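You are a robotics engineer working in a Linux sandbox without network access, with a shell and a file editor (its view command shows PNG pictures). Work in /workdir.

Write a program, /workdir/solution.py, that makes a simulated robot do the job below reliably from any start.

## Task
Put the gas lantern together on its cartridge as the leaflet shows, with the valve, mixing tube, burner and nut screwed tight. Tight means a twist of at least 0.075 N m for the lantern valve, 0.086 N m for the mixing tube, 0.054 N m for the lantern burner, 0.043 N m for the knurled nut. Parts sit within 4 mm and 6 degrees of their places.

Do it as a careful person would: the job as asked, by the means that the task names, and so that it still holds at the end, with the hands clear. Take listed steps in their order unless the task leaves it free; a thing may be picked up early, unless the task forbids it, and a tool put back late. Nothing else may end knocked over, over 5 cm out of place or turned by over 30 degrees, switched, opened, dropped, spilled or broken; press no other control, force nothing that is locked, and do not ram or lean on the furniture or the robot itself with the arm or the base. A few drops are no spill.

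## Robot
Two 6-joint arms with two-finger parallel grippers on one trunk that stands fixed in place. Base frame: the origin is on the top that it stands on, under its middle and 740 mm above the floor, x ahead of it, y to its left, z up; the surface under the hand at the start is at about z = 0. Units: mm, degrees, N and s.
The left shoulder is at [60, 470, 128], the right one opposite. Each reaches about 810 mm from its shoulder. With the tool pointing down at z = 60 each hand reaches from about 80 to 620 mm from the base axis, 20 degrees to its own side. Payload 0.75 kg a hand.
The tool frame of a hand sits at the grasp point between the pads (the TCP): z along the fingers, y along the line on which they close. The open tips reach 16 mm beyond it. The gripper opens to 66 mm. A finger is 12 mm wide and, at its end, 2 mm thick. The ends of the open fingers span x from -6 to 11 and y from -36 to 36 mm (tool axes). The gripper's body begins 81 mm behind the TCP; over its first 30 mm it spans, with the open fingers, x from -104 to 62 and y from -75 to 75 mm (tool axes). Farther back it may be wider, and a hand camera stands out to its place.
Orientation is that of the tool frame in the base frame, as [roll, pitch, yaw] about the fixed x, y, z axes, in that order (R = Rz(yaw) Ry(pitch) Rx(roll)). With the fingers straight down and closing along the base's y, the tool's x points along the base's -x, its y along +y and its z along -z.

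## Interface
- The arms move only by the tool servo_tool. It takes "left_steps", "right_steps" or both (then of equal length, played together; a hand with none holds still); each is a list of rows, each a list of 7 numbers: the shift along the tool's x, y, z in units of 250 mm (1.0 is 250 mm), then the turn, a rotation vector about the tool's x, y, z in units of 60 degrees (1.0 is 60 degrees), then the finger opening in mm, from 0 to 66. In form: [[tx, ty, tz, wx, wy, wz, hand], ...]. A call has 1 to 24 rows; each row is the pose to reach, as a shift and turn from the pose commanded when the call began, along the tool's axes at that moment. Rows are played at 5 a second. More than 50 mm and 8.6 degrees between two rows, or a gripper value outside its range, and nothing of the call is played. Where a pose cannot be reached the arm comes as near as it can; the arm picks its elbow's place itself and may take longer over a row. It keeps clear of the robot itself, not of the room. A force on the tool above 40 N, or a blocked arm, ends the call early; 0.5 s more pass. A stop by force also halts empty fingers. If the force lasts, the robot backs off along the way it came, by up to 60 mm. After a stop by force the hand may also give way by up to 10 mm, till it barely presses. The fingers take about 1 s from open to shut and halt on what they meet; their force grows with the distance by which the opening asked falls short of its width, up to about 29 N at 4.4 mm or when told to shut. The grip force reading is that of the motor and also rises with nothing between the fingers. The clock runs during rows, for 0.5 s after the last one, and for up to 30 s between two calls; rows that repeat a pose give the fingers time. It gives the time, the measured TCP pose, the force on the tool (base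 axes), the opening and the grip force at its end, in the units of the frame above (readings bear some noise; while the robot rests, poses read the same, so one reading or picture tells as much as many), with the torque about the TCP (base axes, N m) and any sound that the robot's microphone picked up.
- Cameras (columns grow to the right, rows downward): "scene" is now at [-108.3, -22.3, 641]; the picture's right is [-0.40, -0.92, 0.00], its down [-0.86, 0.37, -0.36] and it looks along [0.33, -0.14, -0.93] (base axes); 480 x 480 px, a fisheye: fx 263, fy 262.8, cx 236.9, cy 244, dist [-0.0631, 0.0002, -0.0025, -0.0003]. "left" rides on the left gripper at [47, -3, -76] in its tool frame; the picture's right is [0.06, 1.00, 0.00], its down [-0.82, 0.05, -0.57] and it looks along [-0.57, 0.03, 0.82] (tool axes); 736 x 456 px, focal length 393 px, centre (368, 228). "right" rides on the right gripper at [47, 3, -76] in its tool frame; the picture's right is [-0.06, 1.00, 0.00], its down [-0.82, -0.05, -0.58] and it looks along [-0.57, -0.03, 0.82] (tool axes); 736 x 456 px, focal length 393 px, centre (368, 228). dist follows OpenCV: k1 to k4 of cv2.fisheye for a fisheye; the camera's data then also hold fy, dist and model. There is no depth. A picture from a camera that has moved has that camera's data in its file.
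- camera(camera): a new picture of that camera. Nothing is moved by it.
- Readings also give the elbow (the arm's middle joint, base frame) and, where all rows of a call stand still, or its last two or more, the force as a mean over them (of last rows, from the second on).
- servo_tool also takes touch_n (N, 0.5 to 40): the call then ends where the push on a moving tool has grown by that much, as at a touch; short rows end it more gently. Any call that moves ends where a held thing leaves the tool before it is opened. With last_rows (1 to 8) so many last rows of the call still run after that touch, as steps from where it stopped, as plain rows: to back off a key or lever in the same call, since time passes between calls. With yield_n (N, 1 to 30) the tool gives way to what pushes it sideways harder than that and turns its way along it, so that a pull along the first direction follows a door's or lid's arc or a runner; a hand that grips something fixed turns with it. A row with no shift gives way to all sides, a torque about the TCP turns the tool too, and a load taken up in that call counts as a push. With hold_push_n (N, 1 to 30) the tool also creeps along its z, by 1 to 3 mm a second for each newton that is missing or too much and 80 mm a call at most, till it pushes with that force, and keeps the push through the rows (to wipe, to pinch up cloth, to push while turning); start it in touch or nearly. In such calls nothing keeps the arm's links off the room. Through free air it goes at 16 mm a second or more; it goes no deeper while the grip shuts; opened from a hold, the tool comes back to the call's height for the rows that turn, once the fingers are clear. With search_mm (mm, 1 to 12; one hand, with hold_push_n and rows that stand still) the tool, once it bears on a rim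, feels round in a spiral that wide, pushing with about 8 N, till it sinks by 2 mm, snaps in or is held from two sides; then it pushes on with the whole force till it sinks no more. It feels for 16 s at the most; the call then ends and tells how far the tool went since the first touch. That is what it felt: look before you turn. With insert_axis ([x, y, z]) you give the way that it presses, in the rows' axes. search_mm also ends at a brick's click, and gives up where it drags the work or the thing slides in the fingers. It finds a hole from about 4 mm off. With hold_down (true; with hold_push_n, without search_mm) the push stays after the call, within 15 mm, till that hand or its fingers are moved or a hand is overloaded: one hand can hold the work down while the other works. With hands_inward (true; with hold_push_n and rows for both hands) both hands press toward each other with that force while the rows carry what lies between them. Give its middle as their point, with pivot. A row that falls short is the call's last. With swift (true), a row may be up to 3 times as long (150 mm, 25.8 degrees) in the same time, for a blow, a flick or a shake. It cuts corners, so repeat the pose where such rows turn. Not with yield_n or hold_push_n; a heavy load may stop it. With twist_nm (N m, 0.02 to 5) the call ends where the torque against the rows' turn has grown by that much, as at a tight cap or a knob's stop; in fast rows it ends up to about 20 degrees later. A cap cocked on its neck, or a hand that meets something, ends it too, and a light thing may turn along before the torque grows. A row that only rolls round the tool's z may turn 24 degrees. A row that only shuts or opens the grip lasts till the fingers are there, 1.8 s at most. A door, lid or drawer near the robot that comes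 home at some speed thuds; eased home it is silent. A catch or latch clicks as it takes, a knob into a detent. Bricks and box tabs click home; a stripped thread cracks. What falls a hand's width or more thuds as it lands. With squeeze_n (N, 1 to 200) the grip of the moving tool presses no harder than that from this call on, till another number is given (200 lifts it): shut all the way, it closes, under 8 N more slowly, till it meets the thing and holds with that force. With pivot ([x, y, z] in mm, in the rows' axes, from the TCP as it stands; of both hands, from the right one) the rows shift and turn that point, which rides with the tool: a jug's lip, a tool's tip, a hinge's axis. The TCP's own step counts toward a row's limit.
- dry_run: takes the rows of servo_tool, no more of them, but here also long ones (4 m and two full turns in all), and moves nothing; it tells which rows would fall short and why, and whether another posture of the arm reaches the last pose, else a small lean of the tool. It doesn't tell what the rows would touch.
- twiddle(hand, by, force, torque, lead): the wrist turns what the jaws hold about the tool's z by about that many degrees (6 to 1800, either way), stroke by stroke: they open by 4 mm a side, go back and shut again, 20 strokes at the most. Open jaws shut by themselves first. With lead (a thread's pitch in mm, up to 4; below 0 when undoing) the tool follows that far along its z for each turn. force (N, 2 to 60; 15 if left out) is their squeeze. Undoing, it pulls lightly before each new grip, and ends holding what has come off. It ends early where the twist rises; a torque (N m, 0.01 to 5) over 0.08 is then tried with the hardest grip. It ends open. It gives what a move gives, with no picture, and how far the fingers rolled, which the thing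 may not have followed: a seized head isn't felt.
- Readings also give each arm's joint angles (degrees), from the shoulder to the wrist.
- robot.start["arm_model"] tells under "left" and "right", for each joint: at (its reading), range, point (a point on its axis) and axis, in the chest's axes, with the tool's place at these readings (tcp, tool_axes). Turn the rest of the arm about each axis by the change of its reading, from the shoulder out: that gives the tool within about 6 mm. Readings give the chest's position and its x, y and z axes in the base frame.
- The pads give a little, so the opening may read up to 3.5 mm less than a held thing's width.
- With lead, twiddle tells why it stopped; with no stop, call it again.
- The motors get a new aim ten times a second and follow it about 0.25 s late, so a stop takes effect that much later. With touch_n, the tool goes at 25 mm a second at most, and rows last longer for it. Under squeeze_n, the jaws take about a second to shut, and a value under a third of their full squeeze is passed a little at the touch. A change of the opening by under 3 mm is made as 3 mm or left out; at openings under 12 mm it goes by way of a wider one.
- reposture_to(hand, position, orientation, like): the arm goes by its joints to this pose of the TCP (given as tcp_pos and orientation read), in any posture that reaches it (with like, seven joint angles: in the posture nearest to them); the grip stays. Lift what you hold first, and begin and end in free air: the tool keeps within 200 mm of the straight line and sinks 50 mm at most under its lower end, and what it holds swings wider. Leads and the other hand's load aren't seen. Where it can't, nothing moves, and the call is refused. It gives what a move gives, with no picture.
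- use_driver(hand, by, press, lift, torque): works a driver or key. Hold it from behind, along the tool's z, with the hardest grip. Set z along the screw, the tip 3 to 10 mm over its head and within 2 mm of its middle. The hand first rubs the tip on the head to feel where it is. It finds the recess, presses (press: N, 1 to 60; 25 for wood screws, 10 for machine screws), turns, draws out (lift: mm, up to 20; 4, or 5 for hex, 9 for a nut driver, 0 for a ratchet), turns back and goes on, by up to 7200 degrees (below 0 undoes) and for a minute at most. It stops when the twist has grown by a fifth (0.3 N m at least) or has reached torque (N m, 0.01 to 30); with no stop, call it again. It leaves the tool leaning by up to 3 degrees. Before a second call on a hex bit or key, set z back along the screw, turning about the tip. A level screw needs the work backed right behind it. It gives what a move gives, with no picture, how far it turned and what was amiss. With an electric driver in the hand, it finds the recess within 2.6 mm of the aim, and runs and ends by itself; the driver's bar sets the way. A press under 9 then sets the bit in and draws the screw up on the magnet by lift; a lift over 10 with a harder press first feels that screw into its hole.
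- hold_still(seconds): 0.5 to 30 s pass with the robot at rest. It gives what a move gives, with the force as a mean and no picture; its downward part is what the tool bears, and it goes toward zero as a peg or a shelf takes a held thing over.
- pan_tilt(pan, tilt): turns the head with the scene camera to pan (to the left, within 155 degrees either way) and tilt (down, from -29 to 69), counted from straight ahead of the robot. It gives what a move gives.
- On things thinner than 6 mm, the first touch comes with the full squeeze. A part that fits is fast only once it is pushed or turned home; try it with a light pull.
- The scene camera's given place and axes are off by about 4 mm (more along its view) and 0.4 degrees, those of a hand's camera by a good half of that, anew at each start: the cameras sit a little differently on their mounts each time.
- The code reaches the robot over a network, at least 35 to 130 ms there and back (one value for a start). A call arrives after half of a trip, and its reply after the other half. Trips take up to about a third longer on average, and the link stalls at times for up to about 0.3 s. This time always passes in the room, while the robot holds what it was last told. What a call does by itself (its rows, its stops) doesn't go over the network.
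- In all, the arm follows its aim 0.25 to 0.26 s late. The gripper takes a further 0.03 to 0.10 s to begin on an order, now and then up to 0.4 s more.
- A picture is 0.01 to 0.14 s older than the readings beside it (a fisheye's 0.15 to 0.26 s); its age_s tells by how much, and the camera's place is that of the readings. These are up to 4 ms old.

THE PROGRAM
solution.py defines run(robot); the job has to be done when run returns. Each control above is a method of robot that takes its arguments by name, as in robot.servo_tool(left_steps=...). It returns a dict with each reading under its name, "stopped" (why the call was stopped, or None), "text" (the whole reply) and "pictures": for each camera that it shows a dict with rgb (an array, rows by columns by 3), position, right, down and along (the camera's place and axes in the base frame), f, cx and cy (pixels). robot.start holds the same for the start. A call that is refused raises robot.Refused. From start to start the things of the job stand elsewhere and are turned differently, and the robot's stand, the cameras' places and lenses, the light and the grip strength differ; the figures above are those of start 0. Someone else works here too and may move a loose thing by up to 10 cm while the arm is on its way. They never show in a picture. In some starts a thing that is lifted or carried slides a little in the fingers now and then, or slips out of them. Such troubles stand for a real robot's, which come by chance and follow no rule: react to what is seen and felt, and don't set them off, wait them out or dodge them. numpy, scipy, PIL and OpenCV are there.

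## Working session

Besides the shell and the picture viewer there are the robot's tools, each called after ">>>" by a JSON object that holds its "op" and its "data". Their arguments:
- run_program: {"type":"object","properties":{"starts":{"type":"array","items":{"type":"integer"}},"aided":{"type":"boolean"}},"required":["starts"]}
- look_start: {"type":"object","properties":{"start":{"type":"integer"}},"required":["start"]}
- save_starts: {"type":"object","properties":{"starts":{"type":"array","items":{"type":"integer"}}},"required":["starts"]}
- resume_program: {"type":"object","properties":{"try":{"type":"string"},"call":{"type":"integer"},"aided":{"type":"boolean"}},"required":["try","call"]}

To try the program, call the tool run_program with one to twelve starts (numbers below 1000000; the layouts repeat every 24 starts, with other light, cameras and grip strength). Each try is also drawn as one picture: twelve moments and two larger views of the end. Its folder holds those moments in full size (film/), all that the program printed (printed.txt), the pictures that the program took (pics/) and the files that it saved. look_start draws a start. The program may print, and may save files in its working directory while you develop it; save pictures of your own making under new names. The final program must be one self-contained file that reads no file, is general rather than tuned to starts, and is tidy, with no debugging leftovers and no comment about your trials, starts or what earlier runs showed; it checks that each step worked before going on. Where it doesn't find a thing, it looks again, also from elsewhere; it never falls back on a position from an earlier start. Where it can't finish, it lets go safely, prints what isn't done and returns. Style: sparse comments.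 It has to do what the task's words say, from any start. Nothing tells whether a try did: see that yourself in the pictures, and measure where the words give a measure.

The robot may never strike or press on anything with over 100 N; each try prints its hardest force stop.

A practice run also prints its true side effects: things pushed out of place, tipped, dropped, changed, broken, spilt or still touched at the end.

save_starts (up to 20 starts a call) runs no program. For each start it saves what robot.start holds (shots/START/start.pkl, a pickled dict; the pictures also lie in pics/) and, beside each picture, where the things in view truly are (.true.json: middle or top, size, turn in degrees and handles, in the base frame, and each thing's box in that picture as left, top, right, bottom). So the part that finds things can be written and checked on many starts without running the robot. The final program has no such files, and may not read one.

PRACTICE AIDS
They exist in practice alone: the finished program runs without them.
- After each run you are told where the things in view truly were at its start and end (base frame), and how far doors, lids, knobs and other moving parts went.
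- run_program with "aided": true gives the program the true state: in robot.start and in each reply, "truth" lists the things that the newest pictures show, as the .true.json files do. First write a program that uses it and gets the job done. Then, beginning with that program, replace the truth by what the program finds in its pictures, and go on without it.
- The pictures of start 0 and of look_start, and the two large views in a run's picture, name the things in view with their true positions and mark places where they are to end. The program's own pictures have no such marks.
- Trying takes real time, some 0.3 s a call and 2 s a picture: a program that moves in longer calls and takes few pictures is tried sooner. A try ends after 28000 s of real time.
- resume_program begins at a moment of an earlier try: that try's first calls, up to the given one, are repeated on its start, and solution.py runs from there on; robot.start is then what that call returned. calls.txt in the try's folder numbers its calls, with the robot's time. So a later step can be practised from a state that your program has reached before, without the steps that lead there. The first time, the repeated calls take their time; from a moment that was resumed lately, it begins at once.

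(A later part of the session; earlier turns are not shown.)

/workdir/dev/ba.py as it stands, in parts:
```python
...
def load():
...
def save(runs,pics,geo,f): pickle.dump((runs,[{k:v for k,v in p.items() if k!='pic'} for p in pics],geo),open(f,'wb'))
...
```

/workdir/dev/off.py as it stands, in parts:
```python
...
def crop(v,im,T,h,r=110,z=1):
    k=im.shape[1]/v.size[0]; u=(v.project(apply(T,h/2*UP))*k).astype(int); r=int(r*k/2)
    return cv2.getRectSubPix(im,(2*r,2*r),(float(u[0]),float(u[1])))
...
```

```bash
cd /workdir; ls runs/067_start169/pics | wc -l; ls runs/067_start169/pics | tail -12; tail -30 runs/067_start169/calls.txt | cut -c1-160; sed -n 1180,1842p solution.py
```

```text
244
721_left.json
721_left.png
733_left.json
733_left.png
747_left.json
747_left.png
759_left.json
759_left.png
770_left.json
770_left.png
791_left.json
791_left.png
702 1466.4 s servo_tool
703 1468.8 s servo_tool
704 1470.4 s servo_tool
705 1478.4 s servo_tool
706 1482.0 s servo_tool
707 1483.1 s servo_tool
708 1485.0 s servo_tool
709 1489.0 s servo_tool
710 1489.1 s camera
711 1492.3 s servo_tool
712 1493.9 s servo_tool
713 1494.9 s servo_tool
714 1497.3 s servo_tool
715 1498.9 s servo_tool
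716 1507.3 s servo_tool
717 1510.1 s servo_tool
718 1511.7 s servo_tool
719 1513.0 s servo_tool
720 1514.7 s servo_tool
721 1515.7 s servo_tool
722 1517.1 s hold_still
723 1518.1 s servo_tool
724 1519.5 s hold_still
725 1520.5 s servo_tool
726 1521.9 s hold_still
727 1522.9 s servo_tool
728 1524.8 s servo_tool
729 1526.8 s servo_tool
730 1526.9 s camera
731 1532.2 s servo_tool

    def travel(self, arm, T, opening=None):
        for other in self.arms:
            if other is not arm:
                self.park(other)
        self.go(arm, T, opening)

    def route(self, arm, goal, opening):
        """The joints' way to goal that leaves most room, and how much that is away from its ends."""
        hull, obstacles, dice = self.hull(arm, opening), self.obstacles(), np.random.default_rng(0)
        ends = [(self.clearance(arm, q, hull, obstacles), q) for q in (arm.q, goal)]
        height = max(arm.at(q)[2, 3] for _, q in ends) + 20

        def stations(q):
            S = arm.at(q)
            inward, level = -toward(arm.radial(S[:3, 3])), height - S[2, 3]
            shifts = [up * UP + back * inward for up, back in
                      ((50, 0), (110, 0), (level, 0), (0, 110), (50, 130), (180, 0), (110, 200))] + [-90 * S[:3, 2]]
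            vias = [arm.solve(pose(shift) @ S, q) for shift in shifts]
            return [[]] + [[via] for via in vias if via is not None]

        def legs(path):
            return np.abs(np.diff(path, axis=0))[:, :5].max(1)

        def bent(path):
            while len(path) < 6:
                k = legs(path).argmax() + 1
                path = np.insert(path, k, (path[k - 1] + path[k]) / 2, 0)
            bump = np.exp(-(np.arange(1, 5) - dice.uniform(1, 4)) ** 2 / 2)
            vias = path[1:-1] + np.outer(bump, dice.normal(0, [2, 4, 6, 3, 6, 12])) * DEG
            return [arm.q, *vias.clip(arm.low, arm.high), goal]

        def better(path):
            least = np.inf
            for a, b in zip(path, path[1:]):
                for q in np.linspace(a, b, int(np.abs(b - a).max() / (3 * DEG)) + 2)[1:]:
                    excused = max(0, *(35 - there - 60 * np.abs(q - end)[:5].max() for there, end in ends))
                    least = min(least, self.clearance(arm, q, hull, obstacles) + excused)
                    if least <= room:
                        return way, room
            return path, least

        paths = [[arm.q] + a + b + [goal] for a, b in product(stations(arm.q), stations(goal))]
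        way, room = None, -np.inf
        for path in sorted(paths, key=lambda path: legs(path).sum()):
            if room < 32:
                way, room = better(path)
        for _ in range(300):
            if room < 26:
                way, room = better(bent(way))
        return way, room

    def go(self, arm, T, opening=None, margin=15):
        """Takes the hand to T through free air."""
        goal = arm.solve(T)
        if goal is None:
            raise Trouble('out of reach')
        path, room = self.route(arm, goal, max(arm.opening, opening or 0))
        if room < margin:
            raise Blocked('there is no free way for the arm')
        ease = goal + (path[-2] - goal) * min(.5, 1.2 * DEG / np.abs(path[-2] - goal).max(initial=1e-6))
        arm.parked = False
        arm.follow([via for via in path[1:-1] for _ in range(2)] + [ease, goal], opening)

    def park(self, arm):
        if not arm.parked:
            self.go(arm, pose(arm.shoulder * [1, 1, 0] + [190, 0, 250], hand_axes(0)), margin=0)
            arm.parked = True

    def face(self, arm, point, distance, spins, leans=(0, 15, 30), opening=66):
        """Takes the camera to where it shows a point between the fingers; tells whether there is such a place."""
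        hull, obstacles = self.hull(arm, opening), self.obstacles()
        for extra, lean, spin in product((0, 45, 90), leans, spins):
            R = hand_axes(arm.radial(point) + spin * DEG, lean * DEG)
            T = pose(point - R @ (arm.eye.local[:3, 3] + (distance + extra) * np.array([-.42, 0, .91])), R)
            q = arm.solve(T)
            if q is not None and self.clearance(arm, q, hull, obstacles) > 22 and apply(T, hull)[:, 2].min() > 110:
                with suppress(Blocked):
                    self.travel(arm, T, opening)
                    return True
        return False


# ---------------------------------------------------------------- the job

class Hold:
    """The finger tips take a part at the height tips, side and past from its axis, and then read width.

    They come from above, on a slant that begins shy short of that place. A part that is upside down is then tipped
    over by the angle flip.
    """

    def __init__(self, tips, width, opening, side=0., past=0., shy=0., squeeze=200, leans=(0, 15, 30, 45), flip=0):
        self.tips, self.width, self.opening, self.side, self.past, self.shy = tips, width, opening, side, past, shy
        self.squeeze, self.leans, self.flip = squeeze, np.radians(leans), flip * DEG

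    def tool(self, stance, heading, lean):
        R, corner = hand_axes(heading, lean), 7.5 if lean >= 0 else -1.7
        x, depth = corner * abs(np.sin(lean)), np.clip(abs(lean) / DEG - 55, 0, 24) / 8
        height = (self.tips if abs(lean) < 120 * DEG else 5.5) + (corner - x) * np.sin(lean)
        place = height * UP + self.past * np.sign(lean) * toward(heading)
        return stance @ pose(place + R @ [-x, self.side, depth - 16], R)

    def run_up(self, part, T):
        """The shift from the tool pose T to where the open fingers are clear of the part."""
        return headroom(part, T) * UP - self.shy * unit(T[:3, 2] * [1, 1, 0])


class Step:
    """Where a part goes.

    It is centred on the part onto. Its foot has to find its way in at the heights gates, comes to lie at rest and
    ends at home, down a thread of 1 mm pitch if twist (N m) is to make it tight.
    """

    def __init__(self, onto, gates, rest, home=None, twist=0.):
        self.onto, self.gates, self.rest, self.home, self.twist = onto, gates, rest, home or rest, twist
        self.turns = self.rest - self.home


LEAFLET = {
    'valve': Step('cartridge', [95], 89.2, 86, .075),
    'jet': Step('valve', [129.5], 120.5),
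    'seat': Step('valve', [141.5, 129.5], 116.3),
    'tube': Step('valve', [141.5, 129.5], 122.4, 119.2, .086),
    # The burner needs only .054 N m; the tube's twist passes through both threads and makes sure of the tube's.
    'burner': Step('tube', [174], 168.4, 165.2, .086),
    'mantle': Step('burner', [259], 184),
    'guard': Step('seat', [130.5, 124.5], 118.7),
    'globe': Step('seat', [190.5, 124.8], 118.7),
    'shield': Step('burner', [259], 218.8),
    'hood': Step('burner', [259], 224.2),
    'nut': Step('burner', [259], 256, 249.3, .043),
}
UPRIGHT = {
    'valve': Hold(32.5, 14.9, 30), 'jet': Hold(10, 11.2, 26), 'seat': Hold(9.5, 1.5, 16, side=40.9),
    'tube': Hold(9, 26.6, 42), 'burner': Hold(6, 23, 40), 'mantle': Hold(10, 27.3, 42, squeeze=4),
    'guard': Hold(61, 3, 16, side=36.2, leans=(45, 55, 65)),
    'globe': Hold(77, 58.5, 66, shy=24, squeeze=20, leans=(15, 30, 45, 55, 65)),
    'shield': Hold(5.5, 20.7, 38), 'hood': Hold(15, 35, 52), 'nut': Hold(5, 25, 40),
}
STEEP = (58, 72, -58, -70)
LYING = {
    'valve': Hold(33, 14.9, 28, leans=STEEP), 'jet': Hold(10.5, 11.7, 22, leans=STEEP),
    'tube': Hold(32, 13.2, 28, leans=STEEP), 'burner': Hold(4, 23, 38, leans=STEEP),
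    'mantle': Hold(9, 27.3, 42, squeeze=4, leans=STEEP),
    'guard': Hold(58, 3, 22, side=36.2, past=9, shy=38, leans=(45, 56, -45, -58)),
    'globe': Hold(80, 58.5, 66, squeeze=20, leans=STEEP), 'nut': Hold(2, 25, 38, leans=STEEP),
}
UPENDED = {
    'seat': Hold(9, 33.5, 42, side=25.2, leans=(30, -30), flip=115),
    'mantle': Hold(9, 27.3, 42, squeeze=4, leans=(55, -35), flip=90),
    'guard': Hold(61, 3, 16, side=36.2, leans=(45, 55, 65), flip=90),
    'shield': Hold(3.5, 61.5, 66, past=-12, shy=25, leans=(55, -36), flip=115),
    'nut': Hold(9, 25, 40, leans=(55, -35), flip=100),
}
FEELERS = [0 * UP, 0 * UP, *1.7 * CIRCLE[[0, 6, 2, 8, 4, 10]], *3.2 * CIRCLE[[1, 7, 3, 9, 5, 11]]]


def hold_of(part):
    holds = LYING if part.lying else UPENDED if part.upended else UPRIGHT
    if part.name not in holds:
        raise Trouble('it lies upside down, where the fingers cannot take it')
    return holds[part.name]


def headroom(part, T):
    """How far above the tool pose T open fingers are clear of a part."""
    return max(apply(part.T, part.hull)[:, 2].max() - apply(T, 16 * UP)[2] + 8, 20)


class Job(Cell):
    def __init__(self, robot):
        super().__init__(robot)
        self.jet, self.holder = self.parts['jet'], self.parts['holder']
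        self.refound = False
        self.stow_jet()

    def stow_jet(self):
        self.jet.put(self.holder, pose(4 * UP), spread(.1, .2, .3))

    def top(self):
        return max(part.foot[2] + part.shape.height for part in self.stack())

    def axis(self, part, z):
        """The point at the height z on the axis that a part is to be centred on."""
        base = self.parts[LEAFLET[part.name].onto]
        return apply(base.T, (z - base.foot[2]) * UP)

    def over_lantern(self, part):
        return np.linalg.norm((part.foot - self.cartridge.foot)[:2]) < 22

    # ---- planning

    def best_heading(self, arm, part, stance, lean, lift, near, headings=None):
        """The best rating and heading with which the arm can hold a part at stance, and lift above it."""
        hold, radial, best = hold_of(part), arm.radial(stance[:3, 3]), (-np.inf, None)
        hull, obstacles, everything = arm.body(hold.opening), self.obstacles(part, *near), self.obstacles(part)
        hand, bend = hull[:, 2] < -30, (30 if part.lying else 16) * DEG
        for heading in radial + np.arange(-165, 166, 15) * DEG if headings is None else headings:
            T = hold.tool(stance, heading, lean)
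            P, away = apply(T, hull), lift * UP if lift else hold.run_up(part, T)
            room = min(P[hand, 2].min(), *(self.room(P + k * away, obstacles) for k in (0, .5, 1)))
            rating = -3 * abs(wrap(heading_of(T) - radial)) - 6 * abs(lean)
            if room < -4 * part.lying or P[:, 2].min() < -1 or min(room, 22) + rating <= best[0]:
                continue
            ends = [arm.solve(T), arm.solve(pose(away) @ T)]
            if off_cylinders(P[hand], everything) < 3 or any(q is None for q in ends):
                continue
            spare = min(self.elbow_room(arm, q, hull, everything) for q in ends)
            strain = max(6 * abs(q[3]) + 20 * max(40 * DEG - q[2], 0) + 50 * max(bend - abs(q[4]), 0) for q in ends)
            # The robot keeps the hand's body away from the arm's own foot.
            strain += max(178 - np.linalg.norm((apply(T, -100 * UP) - arm.shoulder)[:2]), 0)
            if spare > 0:
                best = max(best, (min(room, spare, 22) + rating - strain - 15 * (ends[0][4] * ends[1][4] < 0), heading))
        return best

    def plan(self, part, onward=True):
        """The arm that is to take a part, its lean, and its headings at the part and onward at the lantern; or None."""
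        step, best = LEAFLET[part.name], (-np.inf, None)
        on_holder = part is self.jet and part.middle[2] > 11
        near = self.stack() if part.parent is self.cartridge else [self.holder] if on_holder else []
        leans = hold_of(part).leans
        if part.lying and not onward:
            # The guard can only be entered at an end, so it is then taken at its foot.
            steep = np.radians([90, -90, 115, -115, 65, -65])
            leans = np.pi * np.sign(leans) - leans if part.name == 'guard' else steep
        for arm, lean in product(self.arms, leans):
            headings, there = None, (0, None)
            if part.lying:
                headings = np.pi * (lean < 0) + np.radians([0] if part is self.jet else [0, 14, -14])
            elif part is self.jet:
                headings = bearing(part.T[:, 0]) + np.arange(6) * np.pi / 3
            if onward:
                there = self.best_heading(arm, part, pose(self.axis(part, step.home)), lean,
                                          self.top() - step.home + 16, self.stack())
            if there[0] + 22 > best[0]:
                here = self.best_heading(arm, part, part.stance, lean, None, near, headings)
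                rating = here[0] + there[0] - 3 * part.tried.count((arm, lean)) ** 2
                rating -= 8 * (lean > 0) if part.lying else 6 * (step.twist * lean > 0)
                if rating > best[0]:
                    best = (rating, (arm, lean, here[1], there[1]))
        return best[1]

    def holding(self, arm, foot, heading):
        """The tool pose that has the held part upright at foot."""
        local = arm.held.local
        up = local[:3, 2]
        side = unit(np.array([0, 1., 0]) - up[1] * up)
        R = rot(heading * UP) @ np.array([np.cross(side, up), side, up])
        return pose(foot - R @ local[:3, 3], R)

    def marks(self, view):
        """The firm parts of the lantern that a view shows best, each with its share in sight."""
        shares = [(self.in_sight(view, part), part) for part in self.stack()
                  if part is self.cartridge or part.done and part.name not in FAINT]
        return sorted((pair for pair in shares if pair[0] > .15), key=lambda pair: -pair[0])[:3]

    def vantage(self, arm, T, heading):
        """A pose beside T from which the camera shows the lantern past the load; another one after each miss."""
        now, goal, choices = arm.q, arm.solve(T), [(-np.inf, T)]
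        hull, obstacles = self.hull(arm), self.obstacles()
        nods = (0, 25) if T[2, 0] < -.75 else (0,)
        for nod, distance, turn in product(nods, (25, 70, 130, 200), (0, 40, -40, 80, -80)):
            distance += arm.held.shape.radius
            S = pose(nod * UP - distance * toward(heading + turn * DEG)) @ T @ pose(R=rot([0, nod * DEG, 0]))
            q = arm.solve(S)
            if q is None or q[4] * goal[4] < 0 or abs(q[3] - goal[3]) > 1:
                continue
            if self.clearance(arm, q, hull, obstacles) > 10:
                arm.q = q
                rating = min(sum(share for share, _ in self.marks(arm.view)), 1.3) - distance / 250 - nod / 80
                arm.q = now
                choices.append((rating, S))
        choices.sort(key=lambda choice: -choice[0])
        return choices[arm.held.misses % len(choices)][1]

    # ---- taking

    def watch(self, arm, part):
< truncated lines 324-381 >
...grip(hold.opening)
        if abs(arm.width - hold.width) > 2.5:
            arm.grip(hold.opening)
            self.withdraw(arm, headroom(part, T) + 20)
            self.doubt(arm, part)
            raise Trouble('the fingers did not get hold of it')
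        on_corners = part is self.jet and arm.width > 12
        held = inv(arm.tool.T) @ part.stance @ pose(R=rot((heading + on_corners * 30 * DEG) * UP))
        if part.upended:
            held = held @ pose(part.shape.height * UP, rot([np.pi, 0, 0]))
        held[1, 3] = -hold.side
        part.put(arm.tool, held, .6 * spread(1, 1, 1, 1))
        self.est.loosen(part.slot, .7 * part.slack)
        part.found, arm.held, arm.grasp = True, part, arm.width

    def take(self, part):
        """Picks a part up; gives the arm that holds it."""
        plan = self.plan(part, onward=part.tilt < 120 * DEG)
        if part.lying and (plan is None or part.tried.count(plan[:2]) > 1):
            plan = self.plan(part, onward=False) or plan
        if not plan:
            raise Trouble('no arm can take it to the lantern')
        arm, lean, heading, arm.heading = plan
        part.tried.append((arm, lean))
        flip = hold_of(part).flip or (part.tilt - np.pi / 2) * (part.tilt > 120 * DEG)
        self.straddle(arm, part, heading, lean)
        self.close_on(arm, part, heading, lean)
        T = arm.at(arm.q)
        arm.laying = self.tipped(arm, T, flip) if flip or self.over_lantern(part) else T
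        if self.over_lantern(part):
            self.lift_off(arm)
        else:
            arm.glide(raised(T, 13))
            arm.glide(arm.within_reach(raised(T, 13) @ pose(-25 * UP)))
        self.track(self.snap(arm), part)
        if arm.heading is None:
            self.lay_out(arm)
            raise Trouble('it had fallen awkwardly and was laid down elsewhere')
        return arm

    def withdraw(self, arm, distance):
        arm.glide(arm.within_reach(arm.at(arm.q) @ pose(-distance * UP)))

    def lift_off(self, arm):
        """Raises a load above the lantern."""
        arm.glide(arm.within_reach(raised(arm.at(arm.q), max(self.top() + 12 - arm.held.foot[2], 1))))

    def tipped(self, arm, T, angle):
        """The tool pose T, tipped by angle and brought to the height at which the load meets the table."""
        T = min((T @ pose(R=rot([0, a, 0])) for a in (angle, -angle)), key=lambda S: S[2, 2])
        return raised(T, -min(apply(T, self.hull(arm))[:, 2].min(), apply(T, arm.body(arm.width))[:, 2].min() - 5))

    def handy(self, part, T):
        """Tells whether a held part could be taken to the lantern if it were left at T."""
        held, part.parent, part.rest = (part.parent, part.rest), None, T
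        handy = part.lying and part.name not in LYING or self.plan(part) is not None
        part.parent, part.rest = held
        return handy

    def free_places(self, arm):
        """Tool poses that set a load down in the open; the best have its top toward the arm."""
        obstacles, hull, was, places = self.obstacles(), self.hull(arm), arm.laying @ arm.held.local, []
        origin = apply(was, arm.held.shape.height / 2 * UP) * [1, 1, 0]
        spots = [arm.shoulder * [1, 1, 0] + reach * toward(radial * DEG)
                 for reach, radial in product((360, 320, 400, 460, 270), range(-110, 111, 10))]
        for spot, turn in product([spot for spot in spots if self.inland(spot) > 10] + [origin], range(0, 360, 30)):
            yaw = arm.radial(spot) + turn * DEG
            T = pose(spot, rot((yaw - bearing(was[:, 2])) * UP)) @ pose(-origin) @ arm.laying
            room = self.room(apply(T, hull), obstacles)
            if room > 5 and all(q is not None and q[2] < 140 * DEG and self.elbow_room(arm, q, hull, obstacles) > 0
                                for q in (arm.solve(T), arm.solve(raised(T, 30)))):
                places.append((min(room, 45) + min(self.inland(spot), 70) / 3 - abs(turn - 190) / 5, T))
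        return [T for _, T in sorted(places, key=lambda place: -place[0])]

    def lay_out(self, arm):
        """Sets a load down on the table, where it can well be taken again."""
        part, places = arm.held, self.free_places(arm)
        if not places:
            raise Trouble('there is no room to lay it down')
        T = next((T for T in places[:40] if self.handy(part, T @ part.local)), places[len(part.tried) % len(places)])
        self.travel(arm, arm.within_reach(raised(T, 20) @ pose(-25 * UP)))
        arm.glide(raised(T, 20))
        arm.glide(raised(T, 5), 4)
        arm.poise(T, 14 * UP, tries=2)
        arm.sink(arm.above(T), 1)
        self.leave(arm)
        part.lose()

    # ---- placing

    def lower(self, arm, part):
        """Brings the held part down the lantern's axis till it rests."""
        step, shift = LEAFLET[part.name], FEELERS[0]

        def aim(z):
            return self.holding(arm, self.axis(part, z) + shift, arm.heading)

        self.travel(arm, self.vantage(arm, arm.within_reach(aim(self.top() + 14)), arm.heading))
        held, lantern = self.watch(arm, part)
        if not (held or part.name in FAINT):
            part.misses += 1
            raise Trouble('it is not seen in the hand')
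        if not (lantern or self.refound):
            self.cartridge.lose()
            self.refound = True
            raise Trouble('the lantern is not where it was')
        self.lift_off(arm)
        arm.glide(arm.within_reach(aim(self.top() + 11)))
        for gate in step.gates:
            through = max(gate - 4.5, (gate + step.rest) / 2)
            if part.foot[2] > gate + 16:
                arm.glide(aim(gate + 6), 6)
            for shift in FEELERS:
                self.watch(arm, part)
                arm.poise(aim(gate), part.local[:3, 3])
                arm.sink(part.foot[2] - max(gate - 7.5, step.rest), 1)
                if abs(arm.width - arm.grasp) > 2:
                    raise Trouble('it was wrenched in the fingers')
                if part.foot[2] < through:
                    break
                arm.glide(aim(gate + 5))
            else:
                raise Trouble('it does not go on')
        if not (self.watch(arm, part)[0] or part.name in FAINT) or part.foot[2] > through + 1:
            raise Trouble('it slid in the fingers')
        if part.foot[2] > step.rest + 12:
            shift = FEELERS[0]
            arm.glide(aim(step.rest + 6), 6)
            arm.poise(aim(step.rest), part.local[:3, 3], tries=1)
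        arm.sink(max(part.foot[2] - step.rest, 0), 2.5)
        part.turned, self.refound = 0., False

    def release(self, arm, z=None):
        """Opens the fingers on the part, which then counts to the lantern, at the height z if that is known."""
        part = arm.held
        T, arm.held = inv(self.cartridge.T) @ part.T, None
        foot = (z or T[2, 3]) * UP if np.hypot(*T[:2, 3]) < 22 else T[:3, 3]
        play = 1.2 if part.name in FAINT else .3
        part.put(self.cartridge, pose(foot, rot(bearing(T[:, 0]) * UP)), spread(play, 1.5, .6))
        self.est.loosen(self.cartridge.slot, spread(.7))
        arm.ease(fully=True)
        arm.grip(arm.hold.opening)

    def leave(self, arm):
        clear = min(arm.held.shape.height - arm.hold.tips, 50) + 22
        self.release(arm)
        self.withdraw(arm, clear)

    def stroke(self, arm, part):
        """Turns the held part on; tells whether it got 'tight', 'slips' at the thread's end, or is still 'free'."""
        step = LEAFLET[part.name]
        pace = (9 if part.turned < step.turns - 1.4 else 4) * DEG
        # Under a harder push the fingers would creep down the short nut onto the hood.
        push = 2.5 if part.name == 'nut' and part.turned > 1 else 6
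        arm.sink(0, push)
        while arm.rolled < 147 * DEG and arm.roll(150 * DEG - arm.rolled, pace, twist_nm=.06):
            # Pressing keeps the cartridge from turning along.
            arm.sink(0, 14)
            firm, twists = arm.roll(13 * DEG, DEG, twist_nm=max(1.25 * step.twist, .06)), []
            arm.sink(0, 14)
            for _ in range(3):
                arm.roll(1.2 * DEG)
                twists.append(arm.twist())
            if firm and np.mean(twists) > step.twist + .01:
                return 'tight'
            if np.mean(twists) > .065:
                return 'slips'
            arm.ease()
            arm.sink(0, push)
        return 'free'

    def screw(self, arm, part):
        """Turns a part that rests on its thread clockwise till it is tight; gives the arm that did it."""
        step, results = LEAFLET[part.name], []
        if arm.held and not (np.abs(part.local[:2, 2]).max() < 1.5 * DEG and abs(part.local[0, 3]) < 2):
            self.leave(arm)
        if not arm.held:
            _, heading, arm = max(((*self.best_heading(arm, part, part.stance, 0, 6, self.stack()), arm)
                                   for arm in self.arms), key=lambda choice: choice[0])
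            if heading is None:
                raise Trouble('no arm can turn it')
            self.straddle(arm, part, heading, 0)
            self.close_on(arm, part, heading, 0)
        while True:
            begin, z = arm.rolled, part.foot[2]
            try:
                results.append(self.stroke(arm, part))
            finally:
                turns = (arm.rolled - begin) / (2 * np.pi)
                part.turned += turns
                self.release(arm, max(z - turns, step.home))
            # A stop before the thread's end has to be met again with a new grip.
            needed = 1 if part.turned > step.turns - .8 else 2
            tight = results[-needed:] == ['tight'] * needed or results.count('slips') == 3
            if tight or len(results) > step.turns + 6:
                break
            arm.roll(-168 * DEG - arm.rolled)
            self.watch(arm, part)
            self.close_on(arm, part, heading_of(arm.at(arm.q)), 0)
        self.withdraw(arm, min(part.shape.height - arm.hold.tips, 50) + 22)
        if not tight:
            raise Trouble('it does not get tight')
        return arm

    def sits(self, part, top):
        """Tells whether a part is known to be on the lantern's axis, between its home and the height top."""
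        T = part.local
        return (part.parent is self.cartridge and LEAFLET[part.name].home - 2.6 < T[2, 3] < top + 2.6
                and np.hypot(*T[:2, 3]) < 3.2 and T[2, 2] > np.cos(4 * DEG))

    def inspect(self, arm, part):
        """Looks at a part on the lantern, from other sides too if need be; tells whether it is home."""
        step, seen = LEAFLET[part.name], False
        for spins in (None, (0, 25, -25), (45, 25), (-45, -25)):
            distance = 165 + self.top() - part.middle[2] + part.shape.radius / 2
            if spins is None or self.face(arm, part.middle, distance, spins, (15, 30, 45, 60)):
                if self.watch(arm, part)[0]:
                    seen = True
                    if self.sits(part, step.home):
                        return True
        if not seen:
            part.lose()
        return False

    # ---- the whole

    def search(self, needed):
        """Looks for all parts that are not known, if one of them is needed now or has hardly been looked for."""
        missing = [part for part in self.parts.values() if not part.found and part.parent is None
                   and not (part is self.holder and self.jet.done)]
        if not any(part in needed or part.searches < 2 for part in missing):
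            return
        for arm in self.arms:
            self.park(arm)
        self.overview(missing)
        for arm in self.arms:
            if not arm.calibrated:
                self.calibrate(arm)
        self.survey([part for part in missing if part.name != 'globe'])
        self.survey([part for part in missing if part.name == 'globe'])
        for part in missing:
            part.searches += 1
        if self.jet in missing and not self.jet.found and self.jet.searches > 1:
            # It may have dropped back into its holder.
            self.stow_jet()

    def mount(self, part):
        step = LEAFLET[part.name]
        self.search([self.cartridge, part, part.parent])
        if not self.cartridge.found:
            raise Trouble('the cartridge was not found')
        if not (self.holder if part.parent is self.holder else part).found:
            raise Trouble('it was not found')
        arm = next((arm for arm in self.arms if arm.held), None)
        if self.sits(part, step.rest):
            arm = part.tried[-1][0]
        else:
            arm = arm or self.take(part)
            self.lower(arm, part)
            if not step.twist:
                self.leave(arm)
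        if step.twist:
            arm = self.screw(arm, part)
        if not self.inspect(arm, part):
            raise Trouble('it does not sit right')
        part.done = True

    def recover(self, afresh):
        """Frees the hands after a step has failed; a load that is still held is laid down if afresh."""
        for arm in self.arms:
            part = arm.held
            if part is None:
                continue
            over = self.over_lantern(part)
            if arm.width > max(arm.grasp - 5, arm.grasp / 2):
                arm.grasp = arm.width
                if over:
                    self.lift_off(arm)
                if afresh or arm.heading is None:
                    self.lay_out(arm)
                continue
            self.leave(arm)
            if over:
                part.put(self.cartridge, pose(LEAFLET[part.name].rest * UP), spread(.5, 1.5, .6))
                self.inspect(arm, part)
            else:
                part.lose()

    def assemble(self, part):
        """Mounts a part, trying again after each trouble."""
        for attempt in range(10):
            try:
                if attempt:
                    self.recover(attempt % 3 == 0 and part is not self.jet)
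                self.mount(part)
                return
            except Trouble as trouble:
                print('%s: %s' % (part.name, trouble))
                if 'force' in str(trouble):
                    # What the arm ran into may have been the lantern.
                    self.cartridge.lose()

    def finish(self):
        """Lets go of what is still held and takes the hands away."""
        for _ in range(3):
            try:
                self.recover(True)
                for arm in self.arms:
                    self.park(arm)
                return
            except Trouble as trouble:
                print('clearing up: %s' % trouble)

    def work(self):
        for name in LEAFLET:
            if not self.parts[name].done:
                self.assemble(self.parts[name])
            if not self.parts[name].done:
                break
        self.finish()
        left = [name for name in LEAFLET if not self.parts[name].done]
        print('Not done: ' + ', '.join(left) if left else 'The lantern is put together.')


def run(robot):
    Job(robot).work()
```

```bash
cd /workdir; cat > dev/hid.py <<'EOF'
import sys,glob,json,os,numpy as np
from PIL import Image,ImageDraw
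# hand pictures that look at the lantern's mantle from near, picked at given shares of a try
run=sys.argv[1]; tiles=[]
for d in sorted(glob.glob('/workdir/runs/%s_*'%run)):
    js=sorted(glob.glob(d+'/pics/*.json'),key=lambda p:int(os.path.basename(p).split('_')[0]))
    js=[j for j in js if 'scene' not in j and 'true' not in j]
    info=[json.load(open(j)) for j in js]
    def get(c,k):
        return np.array(c[k] if k in c else c['camera'][k],float)
    last=info[-1]; p,a=get(last,'position'),get(last,'along')
    tiles.append((d,js,info))
print(json.dumps(tiles[0][2][-1])[:500])
print([len(t[1]) for t in tiles])
EOF
python3 dev/hid.py 067
```

```text
{"position": [191.4, -56.2, 394.3], "right": [-0.852, -0.5125, -0.1065], "down": [-0.4564, 0.6274, 0.6309], "along": [-0.2566, 0.5861, -0.7685], "f": 392.8, "cx": 368.0, "cy": 228.0, "age_s": 0.133}
[133, 120, 125, 124, 121, 118, 121, 122, 117, 124, 121, 126]
```

```bash
cd /workdir; cat > dev/hid.py <<'EOF'
import sys,glob,json,os,numpy as np
from PIL import Image,ImageDraw
run=sys.argv[1]; axes=eval(sys.argv[2]); W=150
dirs=sorted(glob.glob('/workdir/runs/%s_*'%run))
sheet=Image.new('RGB',(W*len(dirs)//2*1+0 if 0 else W*9,W*((len(dirs)+2)//3)))
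for n,(d,xy) in enumerate(zip(dirs,axes)):
    js=sorted(glob.glob(d+'/pics/*.json'),key=lambda p:int(os.path.basename(p).split('_')[0]))
    js=[j for j in js if 'scene' not in j]
    cl=[];prev=False
    for j in js:
        c=json.load(open(j)); p=np.array(c['position']); a=np.array(c['along'])
        best=min(np.linalg.norm((p+t*a)[:2]-xy) for t in range(60,300,5) if (p+t*a)[2]>60) if (p+60*a)[2]>60 else 999
        near=best<45 and p[2]>175
        if near:
            if not prev: cl.append([])
            cl[-1].append((j,c))
        prev=near
    cl=[k for k in cl if len(k)>2]
    print(d[-3:],[len(k) for k in cl])
    for m,(k,z,r) in enumerate(((1,132,22),(-6,195,45),(-3,205,60))):
        j,c=cl[k][-1]
        X=np.array([*xy,z])-c['position']; R=np.array([c['right'],c['down'],c['along']]); X=R@X
        u=X[:2]/X[2]*c['f']+[c['cx'],c['cy']]; s=(r+12)/X[2]*c['f']
        im=Image.open(j[:-4]+'png').convert('RGB').crop((u[0]-s,u[1]-s,u[0]+s,u[1]+s)).resize((W,W))
        ImageDraw.Draw(im).text((2,2),d[-3:],fill=(255,255,0))
        sheet.paste(im,((n%3*3+m)*W,n//3*W))
sheet.save('/workdir/dev/hid.png')
EOF
python3 dev/hid.py 067 "[(172,-1),(167,5),(177,47),(168,1),(167,8),(171,2),(174,5),(175,49),(173,49),(170,5),(127,-98),(172,1)]"
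```

```text
168 [8, 7, 3, 3, 8, 23, 4, 5, 5, 4, 3, 12]
169 [8, 7, 4, 5, 8, 9, 4, 5, 5, 3, 3, 13]
170 [8, 7, 4, 5, 8, 7, 4, 5, 5, 6, 3, 14]
171 [8, 9, 4, 7, 6, 4, 3, 5, 3, 3, 14]
172 [8, 9, 4, 5, 9, 8, 4, 5, 5, 3, 3, 13]
173 [8, 7, 4, 5, 8, 9, 4, 5, 5, 3, 3, 12]
174 [8, 7, 4, 8, 8, 4, 5, 5, 3, 3, 13]
175 [8, 9, 3, 5, 7, 7, 4, 5, 5, 3, 3, 12]
176 [8, 7, 4, 5, 8, 8, 4, 5, 5, 3, 3, 12]
177 [8, 8, 4, 5, 8, 9, 4, 5, 6, 3, 3, 12]
178 [8, 7, 4, 5, 8, 7, 4, 5, 5, 6, 4, 11]
179 [8, 7, 3, 5, 9, 7, 4, 4, 5, 3, 3, 18]
```

View /workdir/dev/hid.png

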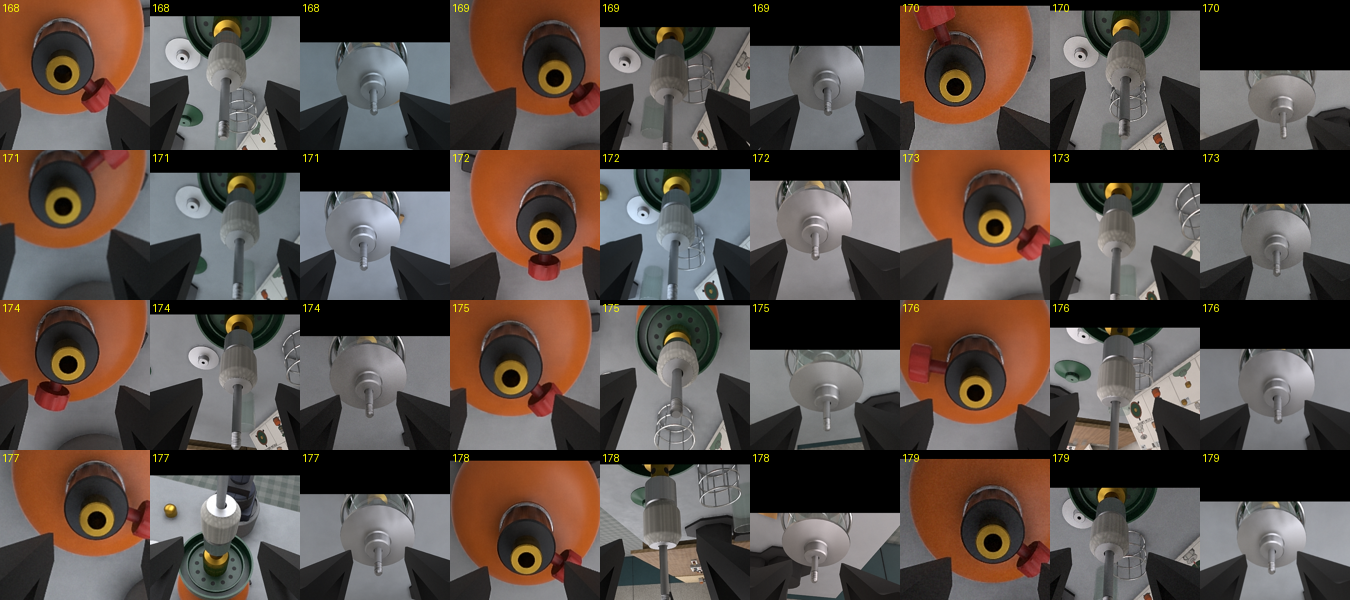

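```bash
cd /workdir; sed -i 's/((1,132,22),(-6,195,45),(-3,205,60))/((2,132,16),(-6,195,45),(-3,205,60))/' dev/hid.py; python3 dev/hid.py 067 "[(172,-1),(167,5),(177,47),(168,1),(167,8),(171,2),(174,5),(175,49),(173,49),(170,5),(127,-98),(172,1)]" >/dev/null
```

```text
(no output)
```

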